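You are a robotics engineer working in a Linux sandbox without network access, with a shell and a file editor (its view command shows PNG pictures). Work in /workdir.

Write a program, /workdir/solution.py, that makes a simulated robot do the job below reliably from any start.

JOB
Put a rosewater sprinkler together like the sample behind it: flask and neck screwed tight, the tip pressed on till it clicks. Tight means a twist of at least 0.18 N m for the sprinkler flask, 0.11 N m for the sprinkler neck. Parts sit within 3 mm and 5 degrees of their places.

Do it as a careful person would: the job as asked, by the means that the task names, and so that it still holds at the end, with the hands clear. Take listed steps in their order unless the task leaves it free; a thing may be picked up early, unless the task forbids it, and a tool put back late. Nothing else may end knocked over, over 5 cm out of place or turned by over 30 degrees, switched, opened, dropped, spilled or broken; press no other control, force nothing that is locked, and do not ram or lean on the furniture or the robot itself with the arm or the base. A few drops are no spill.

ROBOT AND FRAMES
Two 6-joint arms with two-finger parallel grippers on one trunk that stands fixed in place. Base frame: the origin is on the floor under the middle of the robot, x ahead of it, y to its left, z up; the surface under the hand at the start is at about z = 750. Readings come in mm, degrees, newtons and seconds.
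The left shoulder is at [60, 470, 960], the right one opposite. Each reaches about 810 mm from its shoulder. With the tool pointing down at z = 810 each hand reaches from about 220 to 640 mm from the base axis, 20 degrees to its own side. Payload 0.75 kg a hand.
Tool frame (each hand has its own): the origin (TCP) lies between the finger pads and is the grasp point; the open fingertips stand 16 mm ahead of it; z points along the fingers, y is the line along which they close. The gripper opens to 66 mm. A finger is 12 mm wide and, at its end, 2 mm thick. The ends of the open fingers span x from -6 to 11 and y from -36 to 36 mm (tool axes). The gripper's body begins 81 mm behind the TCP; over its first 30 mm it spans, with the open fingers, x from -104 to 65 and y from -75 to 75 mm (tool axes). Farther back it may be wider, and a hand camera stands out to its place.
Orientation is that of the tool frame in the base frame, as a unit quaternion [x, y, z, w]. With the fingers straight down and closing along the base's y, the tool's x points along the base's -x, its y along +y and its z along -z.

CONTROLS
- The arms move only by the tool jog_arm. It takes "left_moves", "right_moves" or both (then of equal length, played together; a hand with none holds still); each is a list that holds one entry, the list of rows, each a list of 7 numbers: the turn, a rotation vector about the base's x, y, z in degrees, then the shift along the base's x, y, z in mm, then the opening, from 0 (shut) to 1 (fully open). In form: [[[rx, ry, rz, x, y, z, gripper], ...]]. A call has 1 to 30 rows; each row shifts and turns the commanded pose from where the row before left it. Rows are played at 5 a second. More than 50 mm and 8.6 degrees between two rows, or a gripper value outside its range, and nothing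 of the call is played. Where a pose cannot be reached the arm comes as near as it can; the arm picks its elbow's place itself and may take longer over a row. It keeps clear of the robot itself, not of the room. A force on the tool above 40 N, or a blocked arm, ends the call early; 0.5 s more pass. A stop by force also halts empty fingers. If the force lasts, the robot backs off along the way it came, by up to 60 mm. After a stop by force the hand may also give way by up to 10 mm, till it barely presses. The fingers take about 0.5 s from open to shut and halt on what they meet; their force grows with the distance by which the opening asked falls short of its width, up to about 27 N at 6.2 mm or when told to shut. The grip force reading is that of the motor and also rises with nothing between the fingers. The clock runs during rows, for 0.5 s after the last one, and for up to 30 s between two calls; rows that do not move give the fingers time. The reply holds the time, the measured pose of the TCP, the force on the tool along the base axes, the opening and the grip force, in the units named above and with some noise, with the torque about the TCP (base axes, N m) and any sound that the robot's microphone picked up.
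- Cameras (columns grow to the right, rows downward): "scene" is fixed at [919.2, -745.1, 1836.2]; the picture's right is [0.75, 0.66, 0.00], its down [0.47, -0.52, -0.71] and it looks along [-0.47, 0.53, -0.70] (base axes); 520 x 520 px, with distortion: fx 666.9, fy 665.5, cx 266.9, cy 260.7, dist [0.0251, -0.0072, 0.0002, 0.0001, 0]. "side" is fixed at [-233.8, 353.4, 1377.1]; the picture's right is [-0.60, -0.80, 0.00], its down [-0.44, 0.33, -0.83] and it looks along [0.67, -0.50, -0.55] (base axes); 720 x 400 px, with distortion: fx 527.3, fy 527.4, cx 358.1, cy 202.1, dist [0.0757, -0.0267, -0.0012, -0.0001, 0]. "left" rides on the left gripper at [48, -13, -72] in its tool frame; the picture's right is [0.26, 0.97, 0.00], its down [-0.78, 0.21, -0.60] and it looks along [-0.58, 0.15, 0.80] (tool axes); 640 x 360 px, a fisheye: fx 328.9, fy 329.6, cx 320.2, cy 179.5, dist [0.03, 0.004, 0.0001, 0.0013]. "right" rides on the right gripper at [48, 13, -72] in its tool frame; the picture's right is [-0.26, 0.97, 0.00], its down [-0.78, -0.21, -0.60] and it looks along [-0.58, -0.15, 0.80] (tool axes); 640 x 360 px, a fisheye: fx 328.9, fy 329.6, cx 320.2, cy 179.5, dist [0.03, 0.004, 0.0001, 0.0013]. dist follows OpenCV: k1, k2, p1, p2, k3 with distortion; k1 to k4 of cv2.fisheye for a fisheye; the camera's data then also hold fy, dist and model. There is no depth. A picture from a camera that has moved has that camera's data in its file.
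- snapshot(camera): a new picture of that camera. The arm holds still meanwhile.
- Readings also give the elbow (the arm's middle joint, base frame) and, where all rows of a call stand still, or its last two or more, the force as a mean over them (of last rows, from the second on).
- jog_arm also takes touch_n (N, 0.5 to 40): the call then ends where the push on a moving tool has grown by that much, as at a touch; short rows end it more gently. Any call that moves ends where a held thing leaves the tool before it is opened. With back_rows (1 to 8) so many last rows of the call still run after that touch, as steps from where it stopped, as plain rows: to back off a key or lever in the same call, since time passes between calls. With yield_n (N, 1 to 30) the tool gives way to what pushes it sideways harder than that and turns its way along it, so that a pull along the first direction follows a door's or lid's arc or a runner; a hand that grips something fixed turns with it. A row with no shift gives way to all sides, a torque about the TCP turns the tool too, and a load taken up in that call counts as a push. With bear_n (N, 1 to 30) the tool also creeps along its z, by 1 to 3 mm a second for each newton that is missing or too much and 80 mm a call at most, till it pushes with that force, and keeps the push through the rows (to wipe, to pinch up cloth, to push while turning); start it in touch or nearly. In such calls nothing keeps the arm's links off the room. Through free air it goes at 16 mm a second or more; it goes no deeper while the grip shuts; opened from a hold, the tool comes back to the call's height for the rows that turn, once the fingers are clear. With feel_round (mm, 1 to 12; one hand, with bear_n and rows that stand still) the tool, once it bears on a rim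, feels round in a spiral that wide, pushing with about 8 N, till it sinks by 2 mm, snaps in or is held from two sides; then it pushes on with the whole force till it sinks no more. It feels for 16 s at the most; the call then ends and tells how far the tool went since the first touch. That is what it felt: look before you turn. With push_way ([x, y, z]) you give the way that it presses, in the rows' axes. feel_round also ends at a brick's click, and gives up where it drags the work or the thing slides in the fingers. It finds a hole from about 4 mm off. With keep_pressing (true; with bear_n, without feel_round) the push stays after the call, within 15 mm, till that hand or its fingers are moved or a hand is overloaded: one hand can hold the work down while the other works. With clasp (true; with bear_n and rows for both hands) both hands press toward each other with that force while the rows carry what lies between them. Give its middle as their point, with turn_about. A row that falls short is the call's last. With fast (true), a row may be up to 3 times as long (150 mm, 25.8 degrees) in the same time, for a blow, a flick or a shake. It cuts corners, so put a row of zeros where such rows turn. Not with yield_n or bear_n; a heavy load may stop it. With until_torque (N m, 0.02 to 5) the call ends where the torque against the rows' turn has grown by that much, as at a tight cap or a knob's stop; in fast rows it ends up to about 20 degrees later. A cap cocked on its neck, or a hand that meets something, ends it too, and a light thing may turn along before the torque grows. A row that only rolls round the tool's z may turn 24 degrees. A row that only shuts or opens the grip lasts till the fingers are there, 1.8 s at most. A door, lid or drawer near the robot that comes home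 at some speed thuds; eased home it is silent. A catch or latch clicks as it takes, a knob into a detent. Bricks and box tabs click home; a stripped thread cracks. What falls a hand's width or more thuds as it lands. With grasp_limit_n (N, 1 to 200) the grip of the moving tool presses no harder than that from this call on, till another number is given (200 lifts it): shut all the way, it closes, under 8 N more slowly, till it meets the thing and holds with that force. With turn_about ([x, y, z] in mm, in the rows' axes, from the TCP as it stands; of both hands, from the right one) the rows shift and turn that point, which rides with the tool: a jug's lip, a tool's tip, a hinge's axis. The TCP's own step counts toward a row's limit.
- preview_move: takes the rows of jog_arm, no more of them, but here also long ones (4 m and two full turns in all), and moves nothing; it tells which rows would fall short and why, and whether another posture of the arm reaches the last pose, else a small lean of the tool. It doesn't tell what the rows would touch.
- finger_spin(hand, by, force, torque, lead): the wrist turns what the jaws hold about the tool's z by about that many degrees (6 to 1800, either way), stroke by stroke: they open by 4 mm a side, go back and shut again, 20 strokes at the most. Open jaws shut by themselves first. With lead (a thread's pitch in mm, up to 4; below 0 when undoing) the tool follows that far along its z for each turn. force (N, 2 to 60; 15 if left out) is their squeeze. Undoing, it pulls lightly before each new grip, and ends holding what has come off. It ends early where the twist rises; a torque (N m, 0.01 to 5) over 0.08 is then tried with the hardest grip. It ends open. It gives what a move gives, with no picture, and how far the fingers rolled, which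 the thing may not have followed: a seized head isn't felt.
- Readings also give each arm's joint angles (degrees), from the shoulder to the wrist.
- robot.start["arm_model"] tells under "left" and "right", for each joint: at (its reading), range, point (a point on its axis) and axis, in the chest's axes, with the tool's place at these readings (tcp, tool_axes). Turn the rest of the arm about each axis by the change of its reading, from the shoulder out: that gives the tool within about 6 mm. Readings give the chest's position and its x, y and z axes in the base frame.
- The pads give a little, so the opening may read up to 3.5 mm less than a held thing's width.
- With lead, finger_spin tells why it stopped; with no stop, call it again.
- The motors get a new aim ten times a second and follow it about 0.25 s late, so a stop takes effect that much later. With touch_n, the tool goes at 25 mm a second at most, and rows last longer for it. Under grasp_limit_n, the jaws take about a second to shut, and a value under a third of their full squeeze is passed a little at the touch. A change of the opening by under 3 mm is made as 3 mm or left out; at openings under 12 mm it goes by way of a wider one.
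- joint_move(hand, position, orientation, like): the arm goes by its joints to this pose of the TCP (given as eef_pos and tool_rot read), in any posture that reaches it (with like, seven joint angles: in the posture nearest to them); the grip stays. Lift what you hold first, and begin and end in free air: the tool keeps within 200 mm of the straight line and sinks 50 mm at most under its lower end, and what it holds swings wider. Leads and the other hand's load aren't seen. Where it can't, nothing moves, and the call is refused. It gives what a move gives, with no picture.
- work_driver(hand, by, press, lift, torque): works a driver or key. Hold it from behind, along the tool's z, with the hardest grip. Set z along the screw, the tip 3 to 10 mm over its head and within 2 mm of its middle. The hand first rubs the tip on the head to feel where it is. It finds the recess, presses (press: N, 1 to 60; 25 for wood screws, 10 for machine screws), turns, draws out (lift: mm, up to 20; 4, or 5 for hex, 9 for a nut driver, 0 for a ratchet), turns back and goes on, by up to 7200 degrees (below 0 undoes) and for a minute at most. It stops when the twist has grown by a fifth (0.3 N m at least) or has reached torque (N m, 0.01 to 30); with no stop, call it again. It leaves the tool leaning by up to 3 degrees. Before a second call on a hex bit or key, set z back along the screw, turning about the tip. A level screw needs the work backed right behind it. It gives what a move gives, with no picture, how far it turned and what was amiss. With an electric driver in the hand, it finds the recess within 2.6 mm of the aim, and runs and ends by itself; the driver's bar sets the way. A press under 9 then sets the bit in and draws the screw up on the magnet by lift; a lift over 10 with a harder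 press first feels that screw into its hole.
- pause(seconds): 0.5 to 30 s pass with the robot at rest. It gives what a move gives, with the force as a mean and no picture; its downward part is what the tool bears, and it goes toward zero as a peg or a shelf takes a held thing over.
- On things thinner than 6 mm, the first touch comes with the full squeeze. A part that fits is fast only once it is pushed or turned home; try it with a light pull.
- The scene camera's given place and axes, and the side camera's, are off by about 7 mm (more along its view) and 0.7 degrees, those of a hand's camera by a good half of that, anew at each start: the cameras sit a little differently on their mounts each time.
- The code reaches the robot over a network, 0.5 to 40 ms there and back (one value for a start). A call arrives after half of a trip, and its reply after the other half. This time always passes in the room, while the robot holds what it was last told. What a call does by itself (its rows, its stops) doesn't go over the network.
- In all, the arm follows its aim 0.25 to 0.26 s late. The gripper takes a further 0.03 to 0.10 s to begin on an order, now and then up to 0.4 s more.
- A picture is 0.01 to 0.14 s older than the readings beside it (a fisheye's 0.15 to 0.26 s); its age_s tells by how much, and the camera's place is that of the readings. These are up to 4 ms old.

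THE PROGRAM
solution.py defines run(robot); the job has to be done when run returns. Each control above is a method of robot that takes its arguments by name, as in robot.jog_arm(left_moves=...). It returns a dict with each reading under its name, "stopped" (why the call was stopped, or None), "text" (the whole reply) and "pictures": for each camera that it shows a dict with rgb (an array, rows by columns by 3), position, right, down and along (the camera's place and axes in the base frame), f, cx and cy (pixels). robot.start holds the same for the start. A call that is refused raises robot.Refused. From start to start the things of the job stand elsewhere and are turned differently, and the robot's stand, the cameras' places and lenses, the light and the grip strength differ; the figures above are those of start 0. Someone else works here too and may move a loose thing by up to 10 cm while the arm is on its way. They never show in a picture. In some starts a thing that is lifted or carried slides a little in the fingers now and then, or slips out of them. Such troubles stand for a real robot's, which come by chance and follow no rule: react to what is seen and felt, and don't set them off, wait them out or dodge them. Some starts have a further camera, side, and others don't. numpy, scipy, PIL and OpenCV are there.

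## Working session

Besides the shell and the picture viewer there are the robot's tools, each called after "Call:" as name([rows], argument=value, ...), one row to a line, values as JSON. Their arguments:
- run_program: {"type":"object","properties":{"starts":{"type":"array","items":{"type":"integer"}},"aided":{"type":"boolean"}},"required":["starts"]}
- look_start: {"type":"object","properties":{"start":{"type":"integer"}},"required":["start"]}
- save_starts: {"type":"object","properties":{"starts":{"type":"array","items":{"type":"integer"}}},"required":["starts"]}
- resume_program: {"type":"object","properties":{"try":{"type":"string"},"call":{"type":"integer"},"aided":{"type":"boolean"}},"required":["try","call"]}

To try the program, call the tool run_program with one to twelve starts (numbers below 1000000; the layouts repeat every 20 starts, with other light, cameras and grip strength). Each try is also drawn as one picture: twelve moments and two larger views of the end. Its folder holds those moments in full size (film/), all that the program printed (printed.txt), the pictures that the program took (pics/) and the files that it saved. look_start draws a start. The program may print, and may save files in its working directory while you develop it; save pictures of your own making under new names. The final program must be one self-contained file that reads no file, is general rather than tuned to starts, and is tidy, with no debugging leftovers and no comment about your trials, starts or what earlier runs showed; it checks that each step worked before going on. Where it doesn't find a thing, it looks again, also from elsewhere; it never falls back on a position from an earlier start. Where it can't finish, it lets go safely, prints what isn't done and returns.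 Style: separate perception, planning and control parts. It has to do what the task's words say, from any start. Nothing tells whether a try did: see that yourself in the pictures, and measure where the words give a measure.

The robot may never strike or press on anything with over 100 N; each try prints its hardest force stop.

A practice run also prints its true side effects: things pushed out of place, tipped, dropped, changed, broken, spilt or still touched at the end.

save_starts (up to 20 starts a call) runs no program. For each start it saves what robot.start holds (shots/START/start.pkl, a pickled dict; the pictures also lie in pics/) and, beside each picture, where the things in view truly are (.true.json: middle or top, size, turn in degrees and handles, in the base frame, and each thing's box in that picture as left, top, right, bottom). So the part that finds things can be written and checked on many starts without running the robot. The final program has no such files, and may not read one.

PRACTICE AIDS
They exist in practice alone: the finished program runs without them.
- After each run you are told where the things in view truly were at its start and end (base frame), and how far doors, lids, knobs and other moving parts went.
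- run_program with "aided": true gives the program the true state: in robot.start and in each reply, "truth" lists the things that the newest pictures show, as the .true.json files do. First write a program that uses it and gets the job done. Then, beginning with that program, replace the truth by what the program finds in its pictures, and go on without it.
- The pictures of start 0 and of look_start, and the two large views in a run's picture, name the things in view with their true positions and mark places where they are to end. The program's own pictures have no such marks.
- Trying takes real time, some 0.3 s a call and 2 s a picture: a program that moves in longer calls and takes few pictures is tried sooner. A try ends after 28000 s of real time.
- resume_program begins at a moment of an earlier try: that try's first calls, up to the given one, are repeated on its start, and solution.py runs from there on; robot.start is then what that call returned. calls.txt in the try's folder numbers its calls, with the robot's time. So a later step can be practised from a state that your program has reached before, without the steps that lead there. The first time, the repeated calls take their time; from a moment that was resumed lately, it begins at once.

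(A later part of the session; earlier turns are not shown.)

Call:
run_program(starts=[50,51,52,53,54,55,56,57,58,59])

```text
start 50: the program ran to its end; ended at 848 s after 522 calls; force stops 0; side effects: none; picture: runs/061_start50/film.png
truly, at the start (base frame, mm): sprinkler foot middle [452.0, 0.0, 783.0], turned 108.0 degrees; copper bead middle [398.0, -214.0, 777.0], turned 104.0 degrees; green petal collar middle [387.0, 123.0, 775.0], turned 106.0 degrees; sprinkler flask middle [362.0, 209.0, 808.0], turned 106.0 degrees; sprinkler neck middle [413.0, -272.0, 811.0], turned 104.0 degrees; pierced sprinkler tip middle [383.0, -155.0, 776.0], turned 104.0 degrees; small peg board middle [375.0, 166.0, 764.0], turned -74.0 degrees; long peg board middle [398.0, -214.0, 764.0], turned -76.0 degrees; water jug middle [400.0, -450.0, 855.0], turned -70.0 degrees; sample sprinkler middle [539.0, 209.0, 879.0], turned 57.0 degrees; sample sign middle [609.0, -13.0, 769.0], turned -78.0 degrees
truly, at the end (base frame, mm): sprinkler foot middle [334.0, -40.0, 783.0], turned 82.0 degrees; copper bead middle [335.0, -40.0, 799.0], turned -170.0 degrees; green petal collar middle [334.0, -40.0, 883.0], turned 82.0 degrees; sprinkler flask middle [334.0, -40.0, 852.0], turned -12.0 degrees; sprinkler neck middle [334.0, -40.0, 938.0], turned 49.0 degrees; pierced sprinkler tip middle [334.0, -40.0, 993.0], turned 117.0 degrees; water jug middle [400.0, -450.0, 855.0], turned -70.0 degrees; long peg board middle [398.0, -214.0, 764.0], turned -76.0 degrees; small peg board middle [375.0, 166.0, 764.0], turned -74.0 degrees; sample sprinkler middle [539.0, 209.0, 879.0], turned 57.0 degrees
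The sprinkler is put together.

start 51: the program ran to its end; ended at 887 s after 539 calls; force stops 0; side effects: none; picture: runs/061_start51/film.png
truly, at the start (base frame, mm): sprinkler foot middle [465.0, 100.0, 783.0], turned 82.0 degrees; copper bead middle [422.0, -73.0, 777.0], turned 76.0 degrees; green petal collar middle [411.0, 231.0, 775.0], turned 99.0 degrees; sprinkler flask middle [397.0, 320.0, 808.0], turned 99.0 degrees; sprinkler neck middle [408.0, -131.0, 811.0], turned 76.0 degrees; pierced sprinkler tip middle [436.0, -14.0, 776.0], turned 76.0 degrees; small peg board middle [404.0, 276.0, 764.0], turned -81.0 degrees; long peg board middle [422.0, -73.0, 764.0], turned -104.0 degrees; water jug middle [450.0, -300.0, 855.0], turned -70.0 degrees; sample sign middle [526.0, 301.0, 769.0], turned -53.0 degrees; sample sprinkler middle [735.0, 232.0, 879.0], turned 127.0 degrees
truly, at the end (base frame, mm): sprinkler foot middle [361.0, 83.0, 783.0], turned 115.0 degrees; copper bead middle [361.0, 82.0, 799.0], turned -168.0 degrees; green petal collar middle [360.0, 82.0, 883.0], turned 82.0 degrees; sprinkler flask middle [361.0, 83.0, 852.0], turned 73.0 degrees; sprinkler neck middle [361.0, 83.0, 938.0], turned 36.0 degrees; pierced sprinkler tip middle [361.0, 83.0, 993.0], turned 88.0 degrees; water jug middle [450.0, -300.0, 855.0], turned -70.0 degrees; small peg board middle [405.0, 276.0, 764.0], turned -81.0 degrees; sample sign middle [526.0, 301.0, 769.0], turned -53.0 degrees; long peg board middle [423.0, -72.0, 764.0], turned -104.0 degrees
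The sprinkler is put together.

start 52: the program ran to its end; ended at 795 s after 499 calls; force stops 0; side effects: none; picture: runs/061_start52/film.png
truly, at the start (base frame, mm): sprinkler foot middle [447.0, 109.0, 783.0], turned 73.0 degrees; copper bead middle [399.0, -76.0, 777.0], turned 102.0 degrees; green petal collar middle [331.0, 132.0, 775.0], turned 93.0 degrees; sprinkler flask middle [326.0, 222.0, 808.0], turned 93.0 degrees; sprinkler neck middle [412.0, -135.0, 811.0], turned 102.0 degrees; pierced sprinkler tip middle [386.0, -18.0, 776.0], turned 102.0 degrees; sample sign middle [472.0, 297.0, 769.0], turned -65.0 degrees; long peg board middle [399.0, -76.0, 764.0], turned -78.0 degrees; small peg board middle [328.0, 177.0, 764.0], turned -87.0 degrees; water jug middle [400.0, -300.0, 855.0], turned -70.0 degrees; sample sprinkler middle [636.0, 331.0, 879.0], turned 123.0 degrees; white paper wrapper middle [721.0, 322.0, 751.0], its own corners [[725.0, 297.0, 750.0], [744.0, 333.0, 750.0], [717.0, 347.0, 750.0], [699.0, 312.0, 750.0]], 100% lying open
truly, at the end (base frame, mm): sprinkler foot middle [443.0, 112.0, 783.0], turned 59.0 degrees; copper bead middle [444.0, 112.0, 799.0], turned 103.0 degrees; green petal collar middle [443.0, 113.0, 883.0], turned 72.0 degrees; sprinkler flask middle [443.0, 112.0, 852.0], turned -1.0 degrees; sprinkler neck middle [443.0, 112.0, 938.0], turned 96.0 degrees; pierced sprinkler tip middle [443.0, 112.0, 993.0], turned 116.0 degrees; water jug middle [400.0, -300.0, 855.0], turned -70.0 degrees; small peg board middle [328.0, 177.0, 764.0], turned -87.0 degrees; sample sign middle [472.0, 297.0, 769.0], turned -65.0 degrees; long peg board middle [399.0, -76.0,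 764.0], turned -78.0 degrees
The sprinkler is put together.

start 53: the program ran to its end; ended at 861 s after 522 calls; force stops 0; side effects: none; picture: runs/061_start53/film.png
truly, at the start (base frame, mm): sprinkler foot middle [365.0, 139.0, 783.0], turned 121.0 degrees; copper bead middle [398.0, -83.0, 777.0], turned 81.0 degrees; green petal collar middle [371.0, 277.0, 775.0], turned 111.0 degrees; sprinkler flask middle [339.0, 361.0, 808.0], turned 111.0 degrees; sprinkler neck middle [388.0, -143.0, 811.0], turned 81.0 degrees; pierced sprinkler tip middle [407.0, -24.0, 776.0], turned 81.0 degrees; sample sprinkler middle [592.0, 309.0, 879.0], turned 93.0 degrees; small peg board middle [355.0, 319.0, 764.0], turned -69.0 degrees; long peg board middle [398.0, -83.0, 764.0], turned -99.0 degrees; water jug middle [350.0, -300.0, 855.0], turned -70.0 degrees; sample sign middle [487.0, 206.0, 769.0], turned -72.0 degrees; red and green broom middle [715.0, 29.0, 774.0], turned 16.0 degrees; white paper wrapper middle [671.0, 322.0, 751.0], its own corners [[675.0, 297.0, 750.0], [694.0, 332.0, 750.0], [667.0, 347.0, 750.0], [649.0, 311.0, 750.0]], 100% lying open
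truly, at the end (base frame, mm): sprinkler foot middle [311.0, 74.0, 783.0], turned 99.0 degrees; copper bead middle [311.0, 74.0, 799.0], turned -137.0 degrees; green petal collar middle [310.0, 74.0, 883.0], turned 114.0 degrees; sprinkler flask middle [311.0, 74.0, 852.0], turned 80.0 degrees; sprinkler neck middle [311.0, 74.0, 938.0], turned 136.0 degrees; pierced sprinkler tip middle [311.0, 74.0, 993.0], turned 95.0 degrees; water jug middle [350.0, -300.0, 855.0], turned -70.0 degrees; small peg board middle [355.0, 319.0, 764.0], turned -69.0 degrees; sample sign middle [487.0, 206.0, 769.0], turned -72.0 degrees; sample sprinkler middle [592.0, 309.0, 879.0], turned 93.0 degrees; long peg board middle [396.0, -84.0, 764.0], turned -99.0 degrees
The sprinkler is put together.

start 54: the program ran to its end; ended at 1020 s after 637 calls; force stops 0; side effects: none; picture: runs/061_start54/film.png
truly, at the start (base frame, mm): sprinkler foot middle [513.0, -66.0, 783.0], turned 109.0 degrees; copper bead middle [427.0, -237.0, 777.0], turned 97.0 degrees; green petal collar middle [430.0, 56.0, 775.0], turned 72.0 degrees; sprinkler flask middle [458.0, 142.0, 808.0], turned 72.0 degrees; sprinkler neck middle [434.0, -297.0, 811.0], turned 97.0 degrees; pierced sprinkler tip middle [420.0, -178.0, 776.0], turned 97.0 degrees; small peg board middle [444.0, 99.0, 764.0], turned -108.0 degrees; long peg board middle [427.0, -237.0, 764.0], turned -83.0 degrees; sample sign middle [599.0, 83.0, 769.0], turned -93.0 degrees; water jug middle [450.0, -500.0, 855.0], turned -70.0 degrees; sample sprinkler middle [680.0, 20.0, 879.0], turned 61.0 degrees
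truly, at the end (base frame, mm): sprinkler foot middle [370.0, -64.0, 783.0], turned 68.0 degrees; copper bead middle [371.0, -64.0, 799.0], turned 174.0 degrees; green petal collar middle [370.0, -65.0, 883.0], turned 35.0 degrees; sprinkler flask middle [370.0, -64.0, 852.0], turned -69.0 degrees; sprinkler neck middle [370.0, -64.0, 938.0], turned 24.0 degrees; pierced sprinkler tip middle [370.0, -64.0, 993.0], turned 110.0 degrees; water jug middle [450.0, -500.0, 855.0], turned -70.0 degrees; long peg board middle [427.0, -238.0, 764.0], turned -83.0 degrees; small peg board middle [443.0, 101.0, 764.0], turned -107.0 degrees
Setback: the foot is not where it was.
The sprinkler is put together.

start 55: the program ran to its end; ended at 794 s after 488 calls; force stops 0; side effects: none; picture: runs/061_start55/film.png
truly, at the start (base frame, mm): sprinkler foot middle [445.0, 125.0, 783.0], turned 104.0 degrees; copper bead middle [400.0, -35.0, 777.0], turned 109.0 degrees; green petal collar middle [371.0, 242.0, 775.0], turned 100.0 degrees; sprinkler flask middle [355.0, 330.0, 808.0], turned 100.0 degrees; sprinkler neck middle [420.0, -92.0, 811.0], turned 109.0 degrees; pierced sprinkler tip middle [381.0, 22.0, 776.0], turned 109.0 degrees; long peg board middle [400.0, -35.0, 764.0], turned -71.0 degrees; water jug middle [400.0, -300.0, 855.0], turned -70.0 degrees; small peg board middle [363.0, 286.0, 764.0], turned -80.0 degrees; sample sign middle [533.0, 271.0, 769.0], turned -72.0 degrees; sample sprinkler middle [630.0, 226.0, 879.0], turned 110.0 degrees; white paper wrapper middle [721.0, 322.0, 751.0], its own corners [[725.0, 297.0, 750.0], [744.0, 333.0, 750.0], [717.0, 347.0, 750.0], [699.0, 312.0, 750.0]], 100% lying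 open; red and green broom middle [765.0, 29.0, 774.0], turned 16.0 degrees; black oil bottle middle [613.0, 616.0, 772.0], turned 58.0 degrees
truly, at the end (base frame, mm): sprinkler foot middle [313.0, 130.0, 783.0], turned 121.0 degrees; copper bead middle [313.0, 130.0, 799.0], turned 100.0 degrees; green petal collar middle [313.0, 130.0, 883.0], turned 76.0 degrees; sprinkler flask middle [313.0, 130.0, 852.0], turned 83.0 degrees; sprinkler neck middle [313.0, 130.0, 938.0], turned 93.0 degrees; pierced sprinkler tip middle [313.0, 130.0, 993.0], turned 110.0 degrees; water jug middle [400.0, -300.0, 855.0], turned -70.0 degrees; small peg board middle [364.0, 285.0, 764.0], turned -80.0 degrees; sample sign middle [533.0, 271.0, 769.0], turned -72.0 degrees; long peg board middle [399.0, -35.0, 764.0], turned -71.0 degrees
The sprinkler is put together.

start 56: the program ran to its end; ended at 831 s after 492 calls; force stops 0; side effects: none; picture: runs/061_start56/film.png
truly, at the start (base frame, mm): sprinkler foot middle [458.0, 61.0, 783.0], turned 88.0 degrees; copper bead middle [395.0, -84.0, 777.0], turned 88.0 degrees; green petal collar middle [448.0, 202.0, 775.0], turned 101.0 degrees; sprinkler flask middle [431.0, 291.0, 808.0], turned 101.0 degrees; sprinkler neck middle [393.0, -144.0, 811.0], turned 88.0 degrees; pierced sprinkler tip middle [397.0, -24.0, 776.0], turned 88.0 degrees; long peg board middle [395.0, -84.0, 764.0], turned -92.0 degrees; small peg board middle [439.0, 246.0, 764.0], turned -79.0 degrees; water jug middle [400.0, -350.0, 855.0], turned -70.0 degrees; sample sprinkler middle [619.0, 196.0, 879.0], turned 102.0 degrees; sample sign middle [549.0, 85.0, 769.0], turned -102.0 degrees
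truly, at the end (base frame, mm): sprinkler foot middle [318.0, 72.0, 783.0], turned 27.0 degrees; copper bead middle [318.0, 72.0, 799.0], turned -146.0 degrees; green petal collar middle [318.0, 72.0, 883.0], turned 114.0 degrees; sprinkler flask middle [318.0, 72.0, 852.0], turned 81.0 degrees; sprinkler neck middle [318.0, 72.0, 938.0], turned -129.0 degrees; pierced sprinkler tip middle [318.0, 72.0, 993.0], turned 100.0 degrees; water jug middle [400.0, -350.0, 855.0], turned -70.0 degrees; small peg board middle [439.0, 247.0, 764.0], turned -78.0 degrees; long peg board middle [394.0, -84.0, 764.0], turned -92.0 degrees
The sprinkler is put together.

start 57: the program ran to its end; ended at 1051 s after 591 calls; force stops 0; side effects: none; picture: runs/061_start57/film.png
truly, at the start (base frame, mm): sprinkler foot middle [497.0, 49.0, 783.0], turned 70.0 degrees; copper bead middle [458.0, -159.0, 777.0], turned 66.0 degrees; green petal collar middle [369.0, 140.0, 775.0], turned 92.0 degrees; sprinkler flask middle [365.0, 230.0, 808.0], turned 92.0 degrees; sprinkler neck middle [433.0, -214.0, 811.0], turned 66.0 degrees; pierced sprinkler tip middle [483.0, -104.0, 776.0], turned 66.0 degrees; small peg board middle [367.0, 185.0, 764.0], turned -88.0 degrees; sample sprinkler middle [591.0, 266.0, 879.0], turned 57.0 degrees; long peg board middle [458.0, -159.0, 764.0], turned -114.0 degrees; water jug middle [450.0, -400.0, 855.0], turned -70.0 degrees; sample sign middle [691.0, 58.0, 769.0], turned -75.0 degrees
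truly, at the end (base frame, mm): sprinkler foot middle [363.0, -59.0, 783.0], turned 55.0 degrees; copper bead middle [362.0, -59.0, 799.0], turned -158.0 degrees; green petal collar middle [363.0, -60.0, 883.0], turned 97.0 degrees; sprinkler flask middle [363.0, -59.0, 852.0], turned -12.0 degrees; sprinkler neck middle [363.0, -59.0, 938.0], turned 44.0 degrees; pierced sprinkler tip middle [363.0, -59.0, 993.0], turned 59.0 degrees; water jug middle [450.0, -400.0, 855.0], turned -70.0 degrees; small peg board middle [367.0, 185.0, 764.0], turned -88.0 degrees; long peg board middle [457.0, -159.0, 764.0], turned -115.0 degrees; sample sprinkler middle [591.0, 266.0, 879.0], turned 57.0 degrees
Setback: the left arm was stopped: stopped in row 7 (left hand): the held thing left the tool; the commanded pose is now the measured one.
The sprinkler is put together.

start 58: the program ran to its end; ended at 1201 s after 683 calls; force stops 0; side effects: none; picture: runs/061_start58/film.png
truly, at the start (base frame, mm): sprinkler foot middle [428.0, -50.0, 783.0], turned 82.0 degrees; copper bead middle [381.0, -225.0, 777.0], turned 109.0 degrees; green petal collar middle [417.0, 71.0, 775.0], turned 89.0 degrees; sprinkler flask middle [419.0, 161.0, 808.0], turned 89.0 degrees; sprinkler neck middle [401.0, -281.0, 811.0], turned 109.0 degrees; pierced sprinkler tip middle [362.0, -168.0, 776.0], turned 109.0 degrees; water jug middle [400.0, -450.0, 855.0], turned -70.0 degrees; long peg board middle [381.0, -225.0, 764.0], turned -71.0 degrees; small peg board middle [418.0, 116.0, 764.0], turned -91.0 degrees; sample sign middle [550.0, 56.0, 769.0], turned -89.0 degrees; sample sprinkler middle [651.0, 107.0, 879.0], turned 62.0 degrees
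truly, at the end (base frame, mm): sprinkler foot middle [359.0, -42.0, 783.0], turned 26.0 degrees; copper bead middle [359.0, -43.0, 799.0], turned -173.0 degrees; green petal collar middle [359.0, -41.0, 883.0], turned 56.0 degrees; sprinkler flask middle [359.0, -42.0, 852.0], turned -15.0 degrees; sprinkler neck middle [359.0, -42.0, 938.0], turned 39.0 degrees; pierced sprinkler tip middle [359.0, -42.0, 993.0], turned -20.0 degrees; water jug middle [400.0, -450.0, 855.0], turned -70.0 degrees; long peg board middle [382.0, -224.0, 764.0], turned -71.0 degrees; small peg board middle [417.0, 116.0, 764.0], turned -91.0 degrees
Setback: the right arm was stopped: stopped in row 7 (right hand): the held thing left the tool; the commanded pose is now the measured one.
The sprinkler is put together.

start 59: the program ran to its end; ended at 640 s after 191 calls; force stops 0; side effects: none; picture: runs/061_start59/film.png
truly, at the start (base frame, mm): sprinkler foot middle [457.0, 54.0, 783.0], turned 103.0 degrees; copper bead middle [347.0, -123.0, 777.0], turned 77.0 degrees; green petal collar middle [440.0, 173.0, 775.0], turned 99.0 degrees; sprinkler flask middle [426.0, 262.0, 808.0], turned 99.0 degrees; sprinkler neck middle [334.0, -181.0, 811.0], turned 77.0 degrees; pierced sprinkler tip middle [361.0, -64.0, 776.0], turned 77.0 degrees; long peg board middle [347.0, -123.0, 764.0], turned -103.0 degrees; water jug middle [400.0, -350.0, 855.0], turned -70.0 degrees; small peg board middle [433.0, 217.0, 764.0], turned -81.0 degrees; sample sign middle [549.0, 170.0, 769.0], turned -76.0 degrees
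truly, at the end (base frame, mm): sprinkler foot middle [457.0, 54.0, 783.0], turned 103.0 degrees; copper bead middle [347.0, -123.0, 777.0], turned 77.0 degrees; green petal collar middle [440.0, 173.0, 775.0], turned 99.0 degrees; sprinkler flask middle [426.0, 262.0, 808.0], turned 99.0 degrees; sprinkler neck middle [334.0, -181.0, 811.0], turned 77.0 degrees; pierced sprinkler tip middle [361.0, -64.0, 776.0], turned 77.0 degrees; water jug middle [400.0, -350.0, 855.0], turned -70.0 degrees; small peg board middle [433.0, 217.0, 764.0], turned -81.0 degrees; long peg board middle [347.0, -123.0, 764.0], turned -103.0 degrees; sample sprinkler middle [604.0, 304.0, 879.0], turned 99.0 degrees
Setback: no grip for the foot is in reach.
Setback: no grip for the foot is in reach.
Setback: no grip for the foot is in reach.
Setback: no grip for the foot is in reach.
Setback: no grip for the foot is in reach.
Not done: the sprinkler lacks its bead, flask, collar, neck, tip.
```

View /workdir/runs/061_start59/film.png

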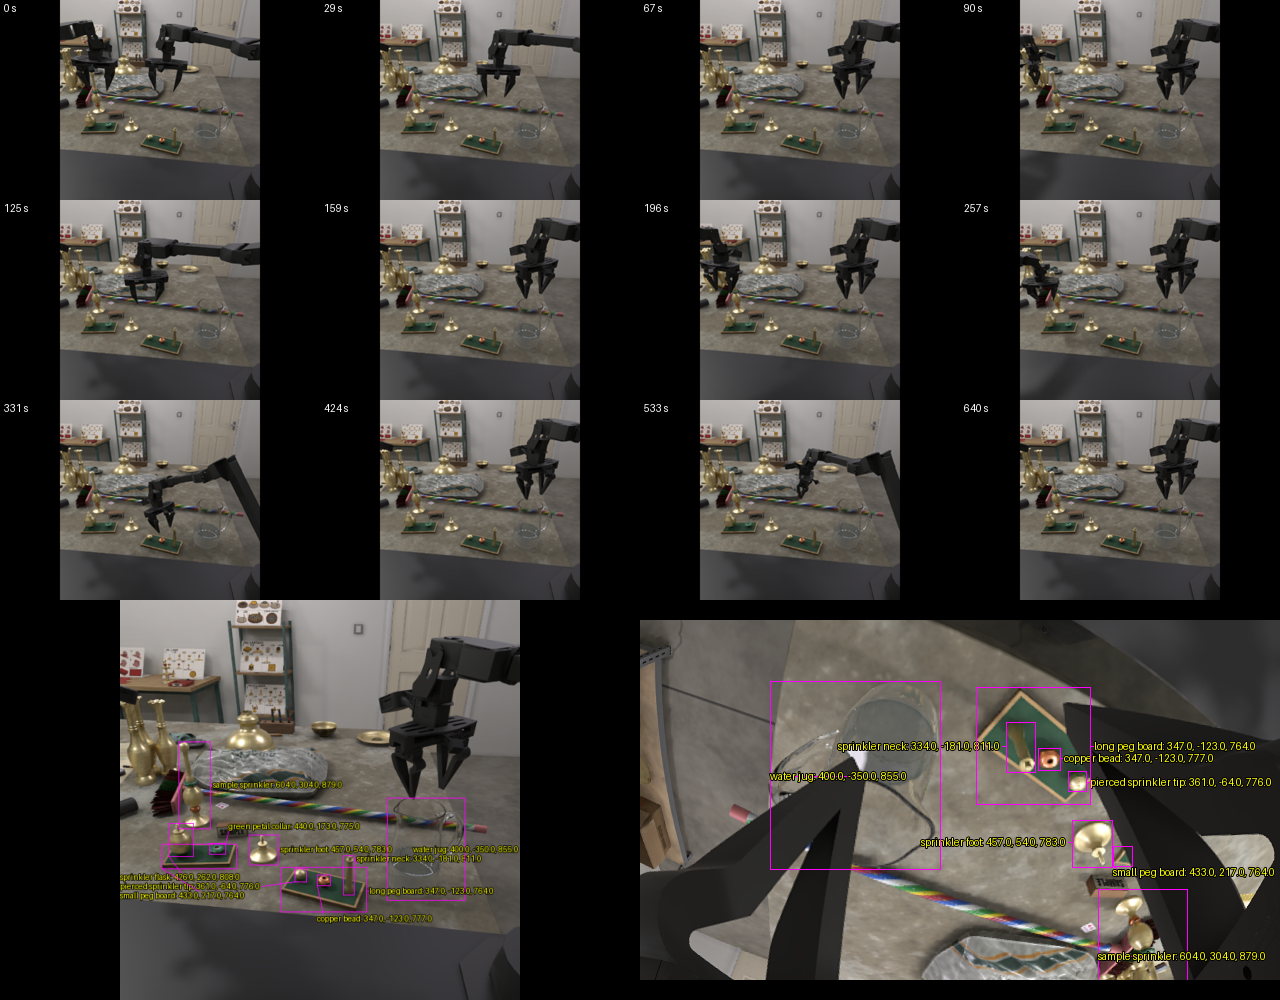

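```bash
cd /workdir && cat e11.py && cat dev3.py && cat e24.py && cat off2.py && cat t44.py
```

```text
def run(robot):
    R=spy_on(robot); A=R.A=Assembler(R); t=time.time()
    try: A.assemble(); A.finish(); print('!! left:',A.to_do,'%.0fs'%(time.time()-t))
    except Exception: print('!!',traceback.format_exc())
    finally: pickle.dump(R.log,open('log.pkl','wb'))

import pickle,time,traceback,sys
LOG=open('dev.txt','w'); print0=print
def print(*a,**k): print0(*a,**k,file=LOG,flush=True); str(a[0]).startswith(('Set','!!','Not')) and print0(*a)
class Spy:
    """robot proxy that logs calls"""
    def __init__(s,robot): s.r=robot; s.start=robot.start; s.Refused=robot.Refused; s.log=[('start',{},robot.start)]; s.T=tdict(robot.start.get('truth',[])); s.rgb=None; s.A=None
    def __getattr__(s,name):
        def f(**k):
            r=getattr(s.r,name)(**k); s.log.append((name,k,{a:b for a,b in r.items() if a!='pictures'})); N=tdict(r.get('truth',[]))
            E=s.A.eyes.reading if name=='snapshot' else r
            for n,t in N.items():
                if n in s.T and np.linalg.norm(np.subtract(t['centre'],s.T[n]['centre']))>4 and not s.A.belief.carrier(n):
                    d=[np.subtract(E[h+'_eef_pos'],s.T[n]['centre']).round() for h in HANDS]
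                    print('   MOVED #%d'%(len(s.log)-1),n,s.T[n]['centre'],t['centre'],t['yaw']-s.T[n]['yaw'],t['tilt'],'hand',min(d,key=np.linalg.norm))
            s.T.update(N)
            if name=='snapshot': s.rgb=r['pictures'][k['camera']]['rgb']
            else:
                x=' | '.join(l for l in r['text'].split('\n') if not l.startswith(('left_','right_','clock','chest','left joints','right joints','stops so','head pan')))
                if x: print('   !#%d'%(len(s.log)-1),x[:260])
            return r
        return f
NPIC=[0]
def spy_on(robot):
    R=Spy(robot); look0=Eyes.look; seek0=Eyes.seek
    def seek(s,p,n):
        r=seek0(s,p,n); s.txt+=' [%s%s]'%(n[:4],'+' if r else '-'); return r
    def look(s,c):
        s.txt=''; pic=look0(s,c); NPIC[0]+=1; B=s.belief; held=[n for n,b in B.bodies.items() if b.parent==c]
        print('  look',NPIC[0],'#%d'%(len(R.log)-1),c[0],' '.join('%s:%.2f'%(k[:4],v[0]) for k,v in pic.fits.items() if v[1]>20),s.txt,*['hold %s %s'%(B.relative(n,c)[:3,3],B.relative(n,c)[:2,2]*57.3) for n in held])
        cv2.imwrite('o%02d.jpg'%NPIC[0],overlay(B,pic,R.rgb)[...,::-1]); return pic
    fh0=Eyes.follow_hold
    def fh(s,p,n):
        a=s.belief.relative(n,p.camera); t=time.time(); fh0(s,p,n); b=s.belief.relative(n,p.camera); piv=PARTS[n].carry.height*UP
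        if np.abs(a-b).max()>1e-6: print('!! slid',n,(outward(b,piv)-outward(a,piv)).round(1),'%.0fdeg'%angle_between(a[:3,2],b[:3,2]),'#%d'%(len(R.log)-1))
    Eyes.follow_hold=fh
    Eyes.look=look; Eyes.seek=seek
    def trace(s,arm,part,*x):
        B=s.belief; rel=B.relative(part,PARTS[part].base) if part!='foot' else B.pose(part); t=R.T.get(part); f=R.T.get('foot')
        print('    ',part,'#%d'%(len(R.log)-1),'rel',rel[:3,3],'tilt %.1f'%angle_between(rel[:3,2],UP),'z %.1f roll %.1f lag %.1f'%(arm.tool[2,3],arm.joints[5],arm.chain.solve(arm.command,arm.joints)[5]-arm.joints[5]),'F',arm.read('force'),'Tz',arm.read('torque')[2],'gap',arm.read('finger_gap'),*x,'' if t is None else 'T y%d t%d z%d fy%d'%(t['yaw'],t['tilt'],t['foot_top_z'][0],f['yaw']))
    Assembler.trace=trace
    for nm in('survey','take','move_foot','put_on','screw','press_home','withdraw','set_down','stand_up'):
        def wrap(nm,f):
            def g(s,*a,**k): print('==',nm,*[getattr(x,'hand',x) for x in a],'#%d'%(len(R.log)-1)); return f(s,*a,**k)
            return g
        setattr(Assembler,nm,wrap(nm,getattr(Assembler,nm)))
    ex0=Assembler.examine
    def ex(s,part,rough):
        t=time.time(); n=NPIC[0]; r=ex0(s,part,rough); B=s.belief; T=R.T.get(part,{})
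        print('!! examine',part,r and (outward(B.pose(part),SHAPES[part].height/2*UP).round().tolist(),round(s.lean(part)),B.bodies[part].parent),'T',T.get('centre'),T.get('tilt'),'%dpics #%d'%(NPIC[0]-n,len(R.log)-1)); return r
    Assembler.examine=ex
    return R
Assembler.blame=lambda s,e: isinstance(e,Setback) or print('!! BUG',traceback.format_exc())
import random
def run(robot):
    """drop test: drops parts on purpose to practise the recovery"""
    R=spy_on(robot); A=R.A=Assembler(R); t=time.time(); rng=np.random.default_rng(int(abs(robot.start['left_eef_pos'][0])*10)); B=A.belief
    rec=[]; look1=Eyes.look
    def look(s,c):
        p=look1(s,c); p.rgb=R.rgb; return p
    Eyes.look=look
    def slim(p): q=copy(p); q.colour=q.materials=q.masked=None; return vars(q)
    g0=Eyes.glimpse; p0=Eyes.pin_down
    def state(s): return {k:v for k,v in vars(s.belief.copy()).items() if k not in('chains','bodies')},{n:(b.parent,b.place) for n,b in s.belief.bodies.items()}
    def keep(pics): return [dict(camera=p.camera,joints=p.joints,gaps=p.gaps,rgb=p.rgb) for p in pics]
    def glimpse(s,part,pics):
        t=time.time(); st=state(s); r=g0(s,part,pics); rec.append(('glimpse',part,st,keep(pics),R.T[part])); print('  glimpse',part,[(f[:3,3].round(),f[:3,2].round(1)) for f in r],'T',R.T[part]['centre'],R.T[part]['tilt'],'%.0fs'%(time.time()-t)); return r
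    def pin(s,part,rough,pics):
        t=time.time(); st=state(s); r=p0(s,part,rough,pics); rec.append(('pin',part,st,keep(pics),R.T[part],rough)); print('  pin',part,r,r and (outward(B.pose(part),SHAPES[part].height/2*UP),angle_between(B.pose(part)[:3,2],UP)),'T',R.T[part]['centre'],R.T[part]['tilt'],'%.0fs'%(time.time()-t)); return r
    Eyes.glimpse=glimpse; Eyes.pin_down=pin
    dropped=set(); travel0=Arm.travel
    def travel(s,goal,load=None):
        part=B.held(s.hand)
        if part in DROP and part not in dropped:
            dropped.add(part); path=s.planner.route(s.hand,goal,s.read('finger_gap'),load)
            k=int(np.clip(rng.uniform(.25,1.15)*len(path),1,len(path)-1)); s._follow(path[:k]); s.opening=1.; p=B.position(part); s._follow(path[k:],rest=2)
            print('!! dropped',part,'from',(p-B.position('foot')).round()); raise Setback('dropped '+part)
        travel0(s,goal,load)
    Arm.travel=travel
    try: A.MOST_SETBACKS=16; A.assemble(); A.finish(); print('!! left:',A.to_do,'%.0fs'%(time.time()-t))
    except Exception: print('!!',traceback.format_exc())
    finally: pickle.dump(R.log,open('log.pkl','wb')); pickle.dump(rec,open('rec.pkl','wb'))
DROP=['tip']
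# offline: load a saved state into current src
import sys,pickle,base64,zlib,numpy as np
src=''.join(open('/workdir/src/'+f).read() for f in 'a_geometry.py b_belief.py c_eyes.py d_planning.py e_control.py'.split())
exec(src)
np.set_printoptions(precision=2,suppress=True,linewidth=200)
def load(name):
    G={}; exec(open('/workdir/st/%s.py'%name).read(),G); S=pickle.loads(zlib.decompress(base64.b64decode(G['STATE'])))
    class R:
        start=S['start']
        class Refused(Exception): pass
    A=Assembler(R); B=A.belief
    vars(B).update(S['belief']); B.bodies.update({n:Body(SHAPES[n],*b) for n,b in S['bodies'].items()})
    for h,a in S['arms'].items(): vars(A.arms[h]).update(a); A.arms[h].grip=a['grip'] and Grip(*a['grip'])
    A.planner.area,A.planner.table_edge,A.to_do,A.turned,A.eyes.missing,A.eyes.reading=S['area'],S['edge'],S['to_do'],S['turned'],S['missing'],S['reading']
    return A,B,A.planner
def recs(run):
    d='/workdir/runs/'+run; start=pickle.load(open(d+'/log.pkl','rb'))[0][2]; return start,pickle.load(open(d+'/rec.pkl','rb'))
def from_rec(start,r):
    class R:
        class Refused(Exception): pass
    R.start=start; A=Assembler(R); B=A.belief; vars(B).update(pickle.loads(pickle.dumps(r[2][0]))); B.bodies.update({n:Body(SHAPES[n],*b) for n,b in r[2][1].items()})
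    pics=[Picture(p['camera'],{**start['pictures'][p['camera']],'rgb':p['rgb']},p['joints'],p['gaps']) for p in r[3]]
    A.planner.mark_area(); A.planner.table_edge=235.
    return A,B,A.planner,pics
from off2 import *
import tools
exec(open('devtruth.py').read())
def world(s):
    class R:
        start=tools.load(s)
        class Refused(Exception): pass
    A=Assembler(R); B=A.belief; T=tdict(tools.truth(s).values()); seed_truth(B,T)
    if 'sample' in T: B.put('sample',None,pose([*T['sample']['centre'][:2],TABLE_Z]),[.02,.02,.01,2,2,.1])
    P=A.planner; P.mark_area(); P.table_edge=P.area[:,0].min()-45
    for h,a in A.arms.items(): B.joints[h]=P.posture(h,a.home,spare=0)
    return A,B,P,T
if __name__=='__main__':
  for s in range(20):
    A,B,P,T=world(s); w=P.slide(); out=[]; room=P.room()
    if w and np.linalg.norm(w[-1]-B.position('foot'))>10:
        g=P.grip('foot',w[-1]); out.append('foot %.1f'%room.risk(P.grasp(PARTS['foot'].carry,'foot',g[2]))); B.put('foot',None,pose(w[-1]),A.ON_TABLE)
    for part in list(PARTS)[1:]:
        g=P.grip(part,A.destination(part)); room=P.room(); t=P.grasp(PARTS[part].carry,part,g[2]); out.append('%s %.1f t%d'%(part,room.risk(t),angle_between(t[:3,2],-UP))); A.seat(part,PARTS[part].home)
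    def beyond(n,r): return 'n/a' if n not in T else '%.0f'%((np.array(T[n]['centre'][:2])@Room.FENCE_WAYS-room.fence).max()-r+68)
    print(s,' | '.join(out),'jug',beyond('jug',T['jug']['size'][0]/2 if 'jug' in T else 0),T.get('jug',{}).get('size'))
```

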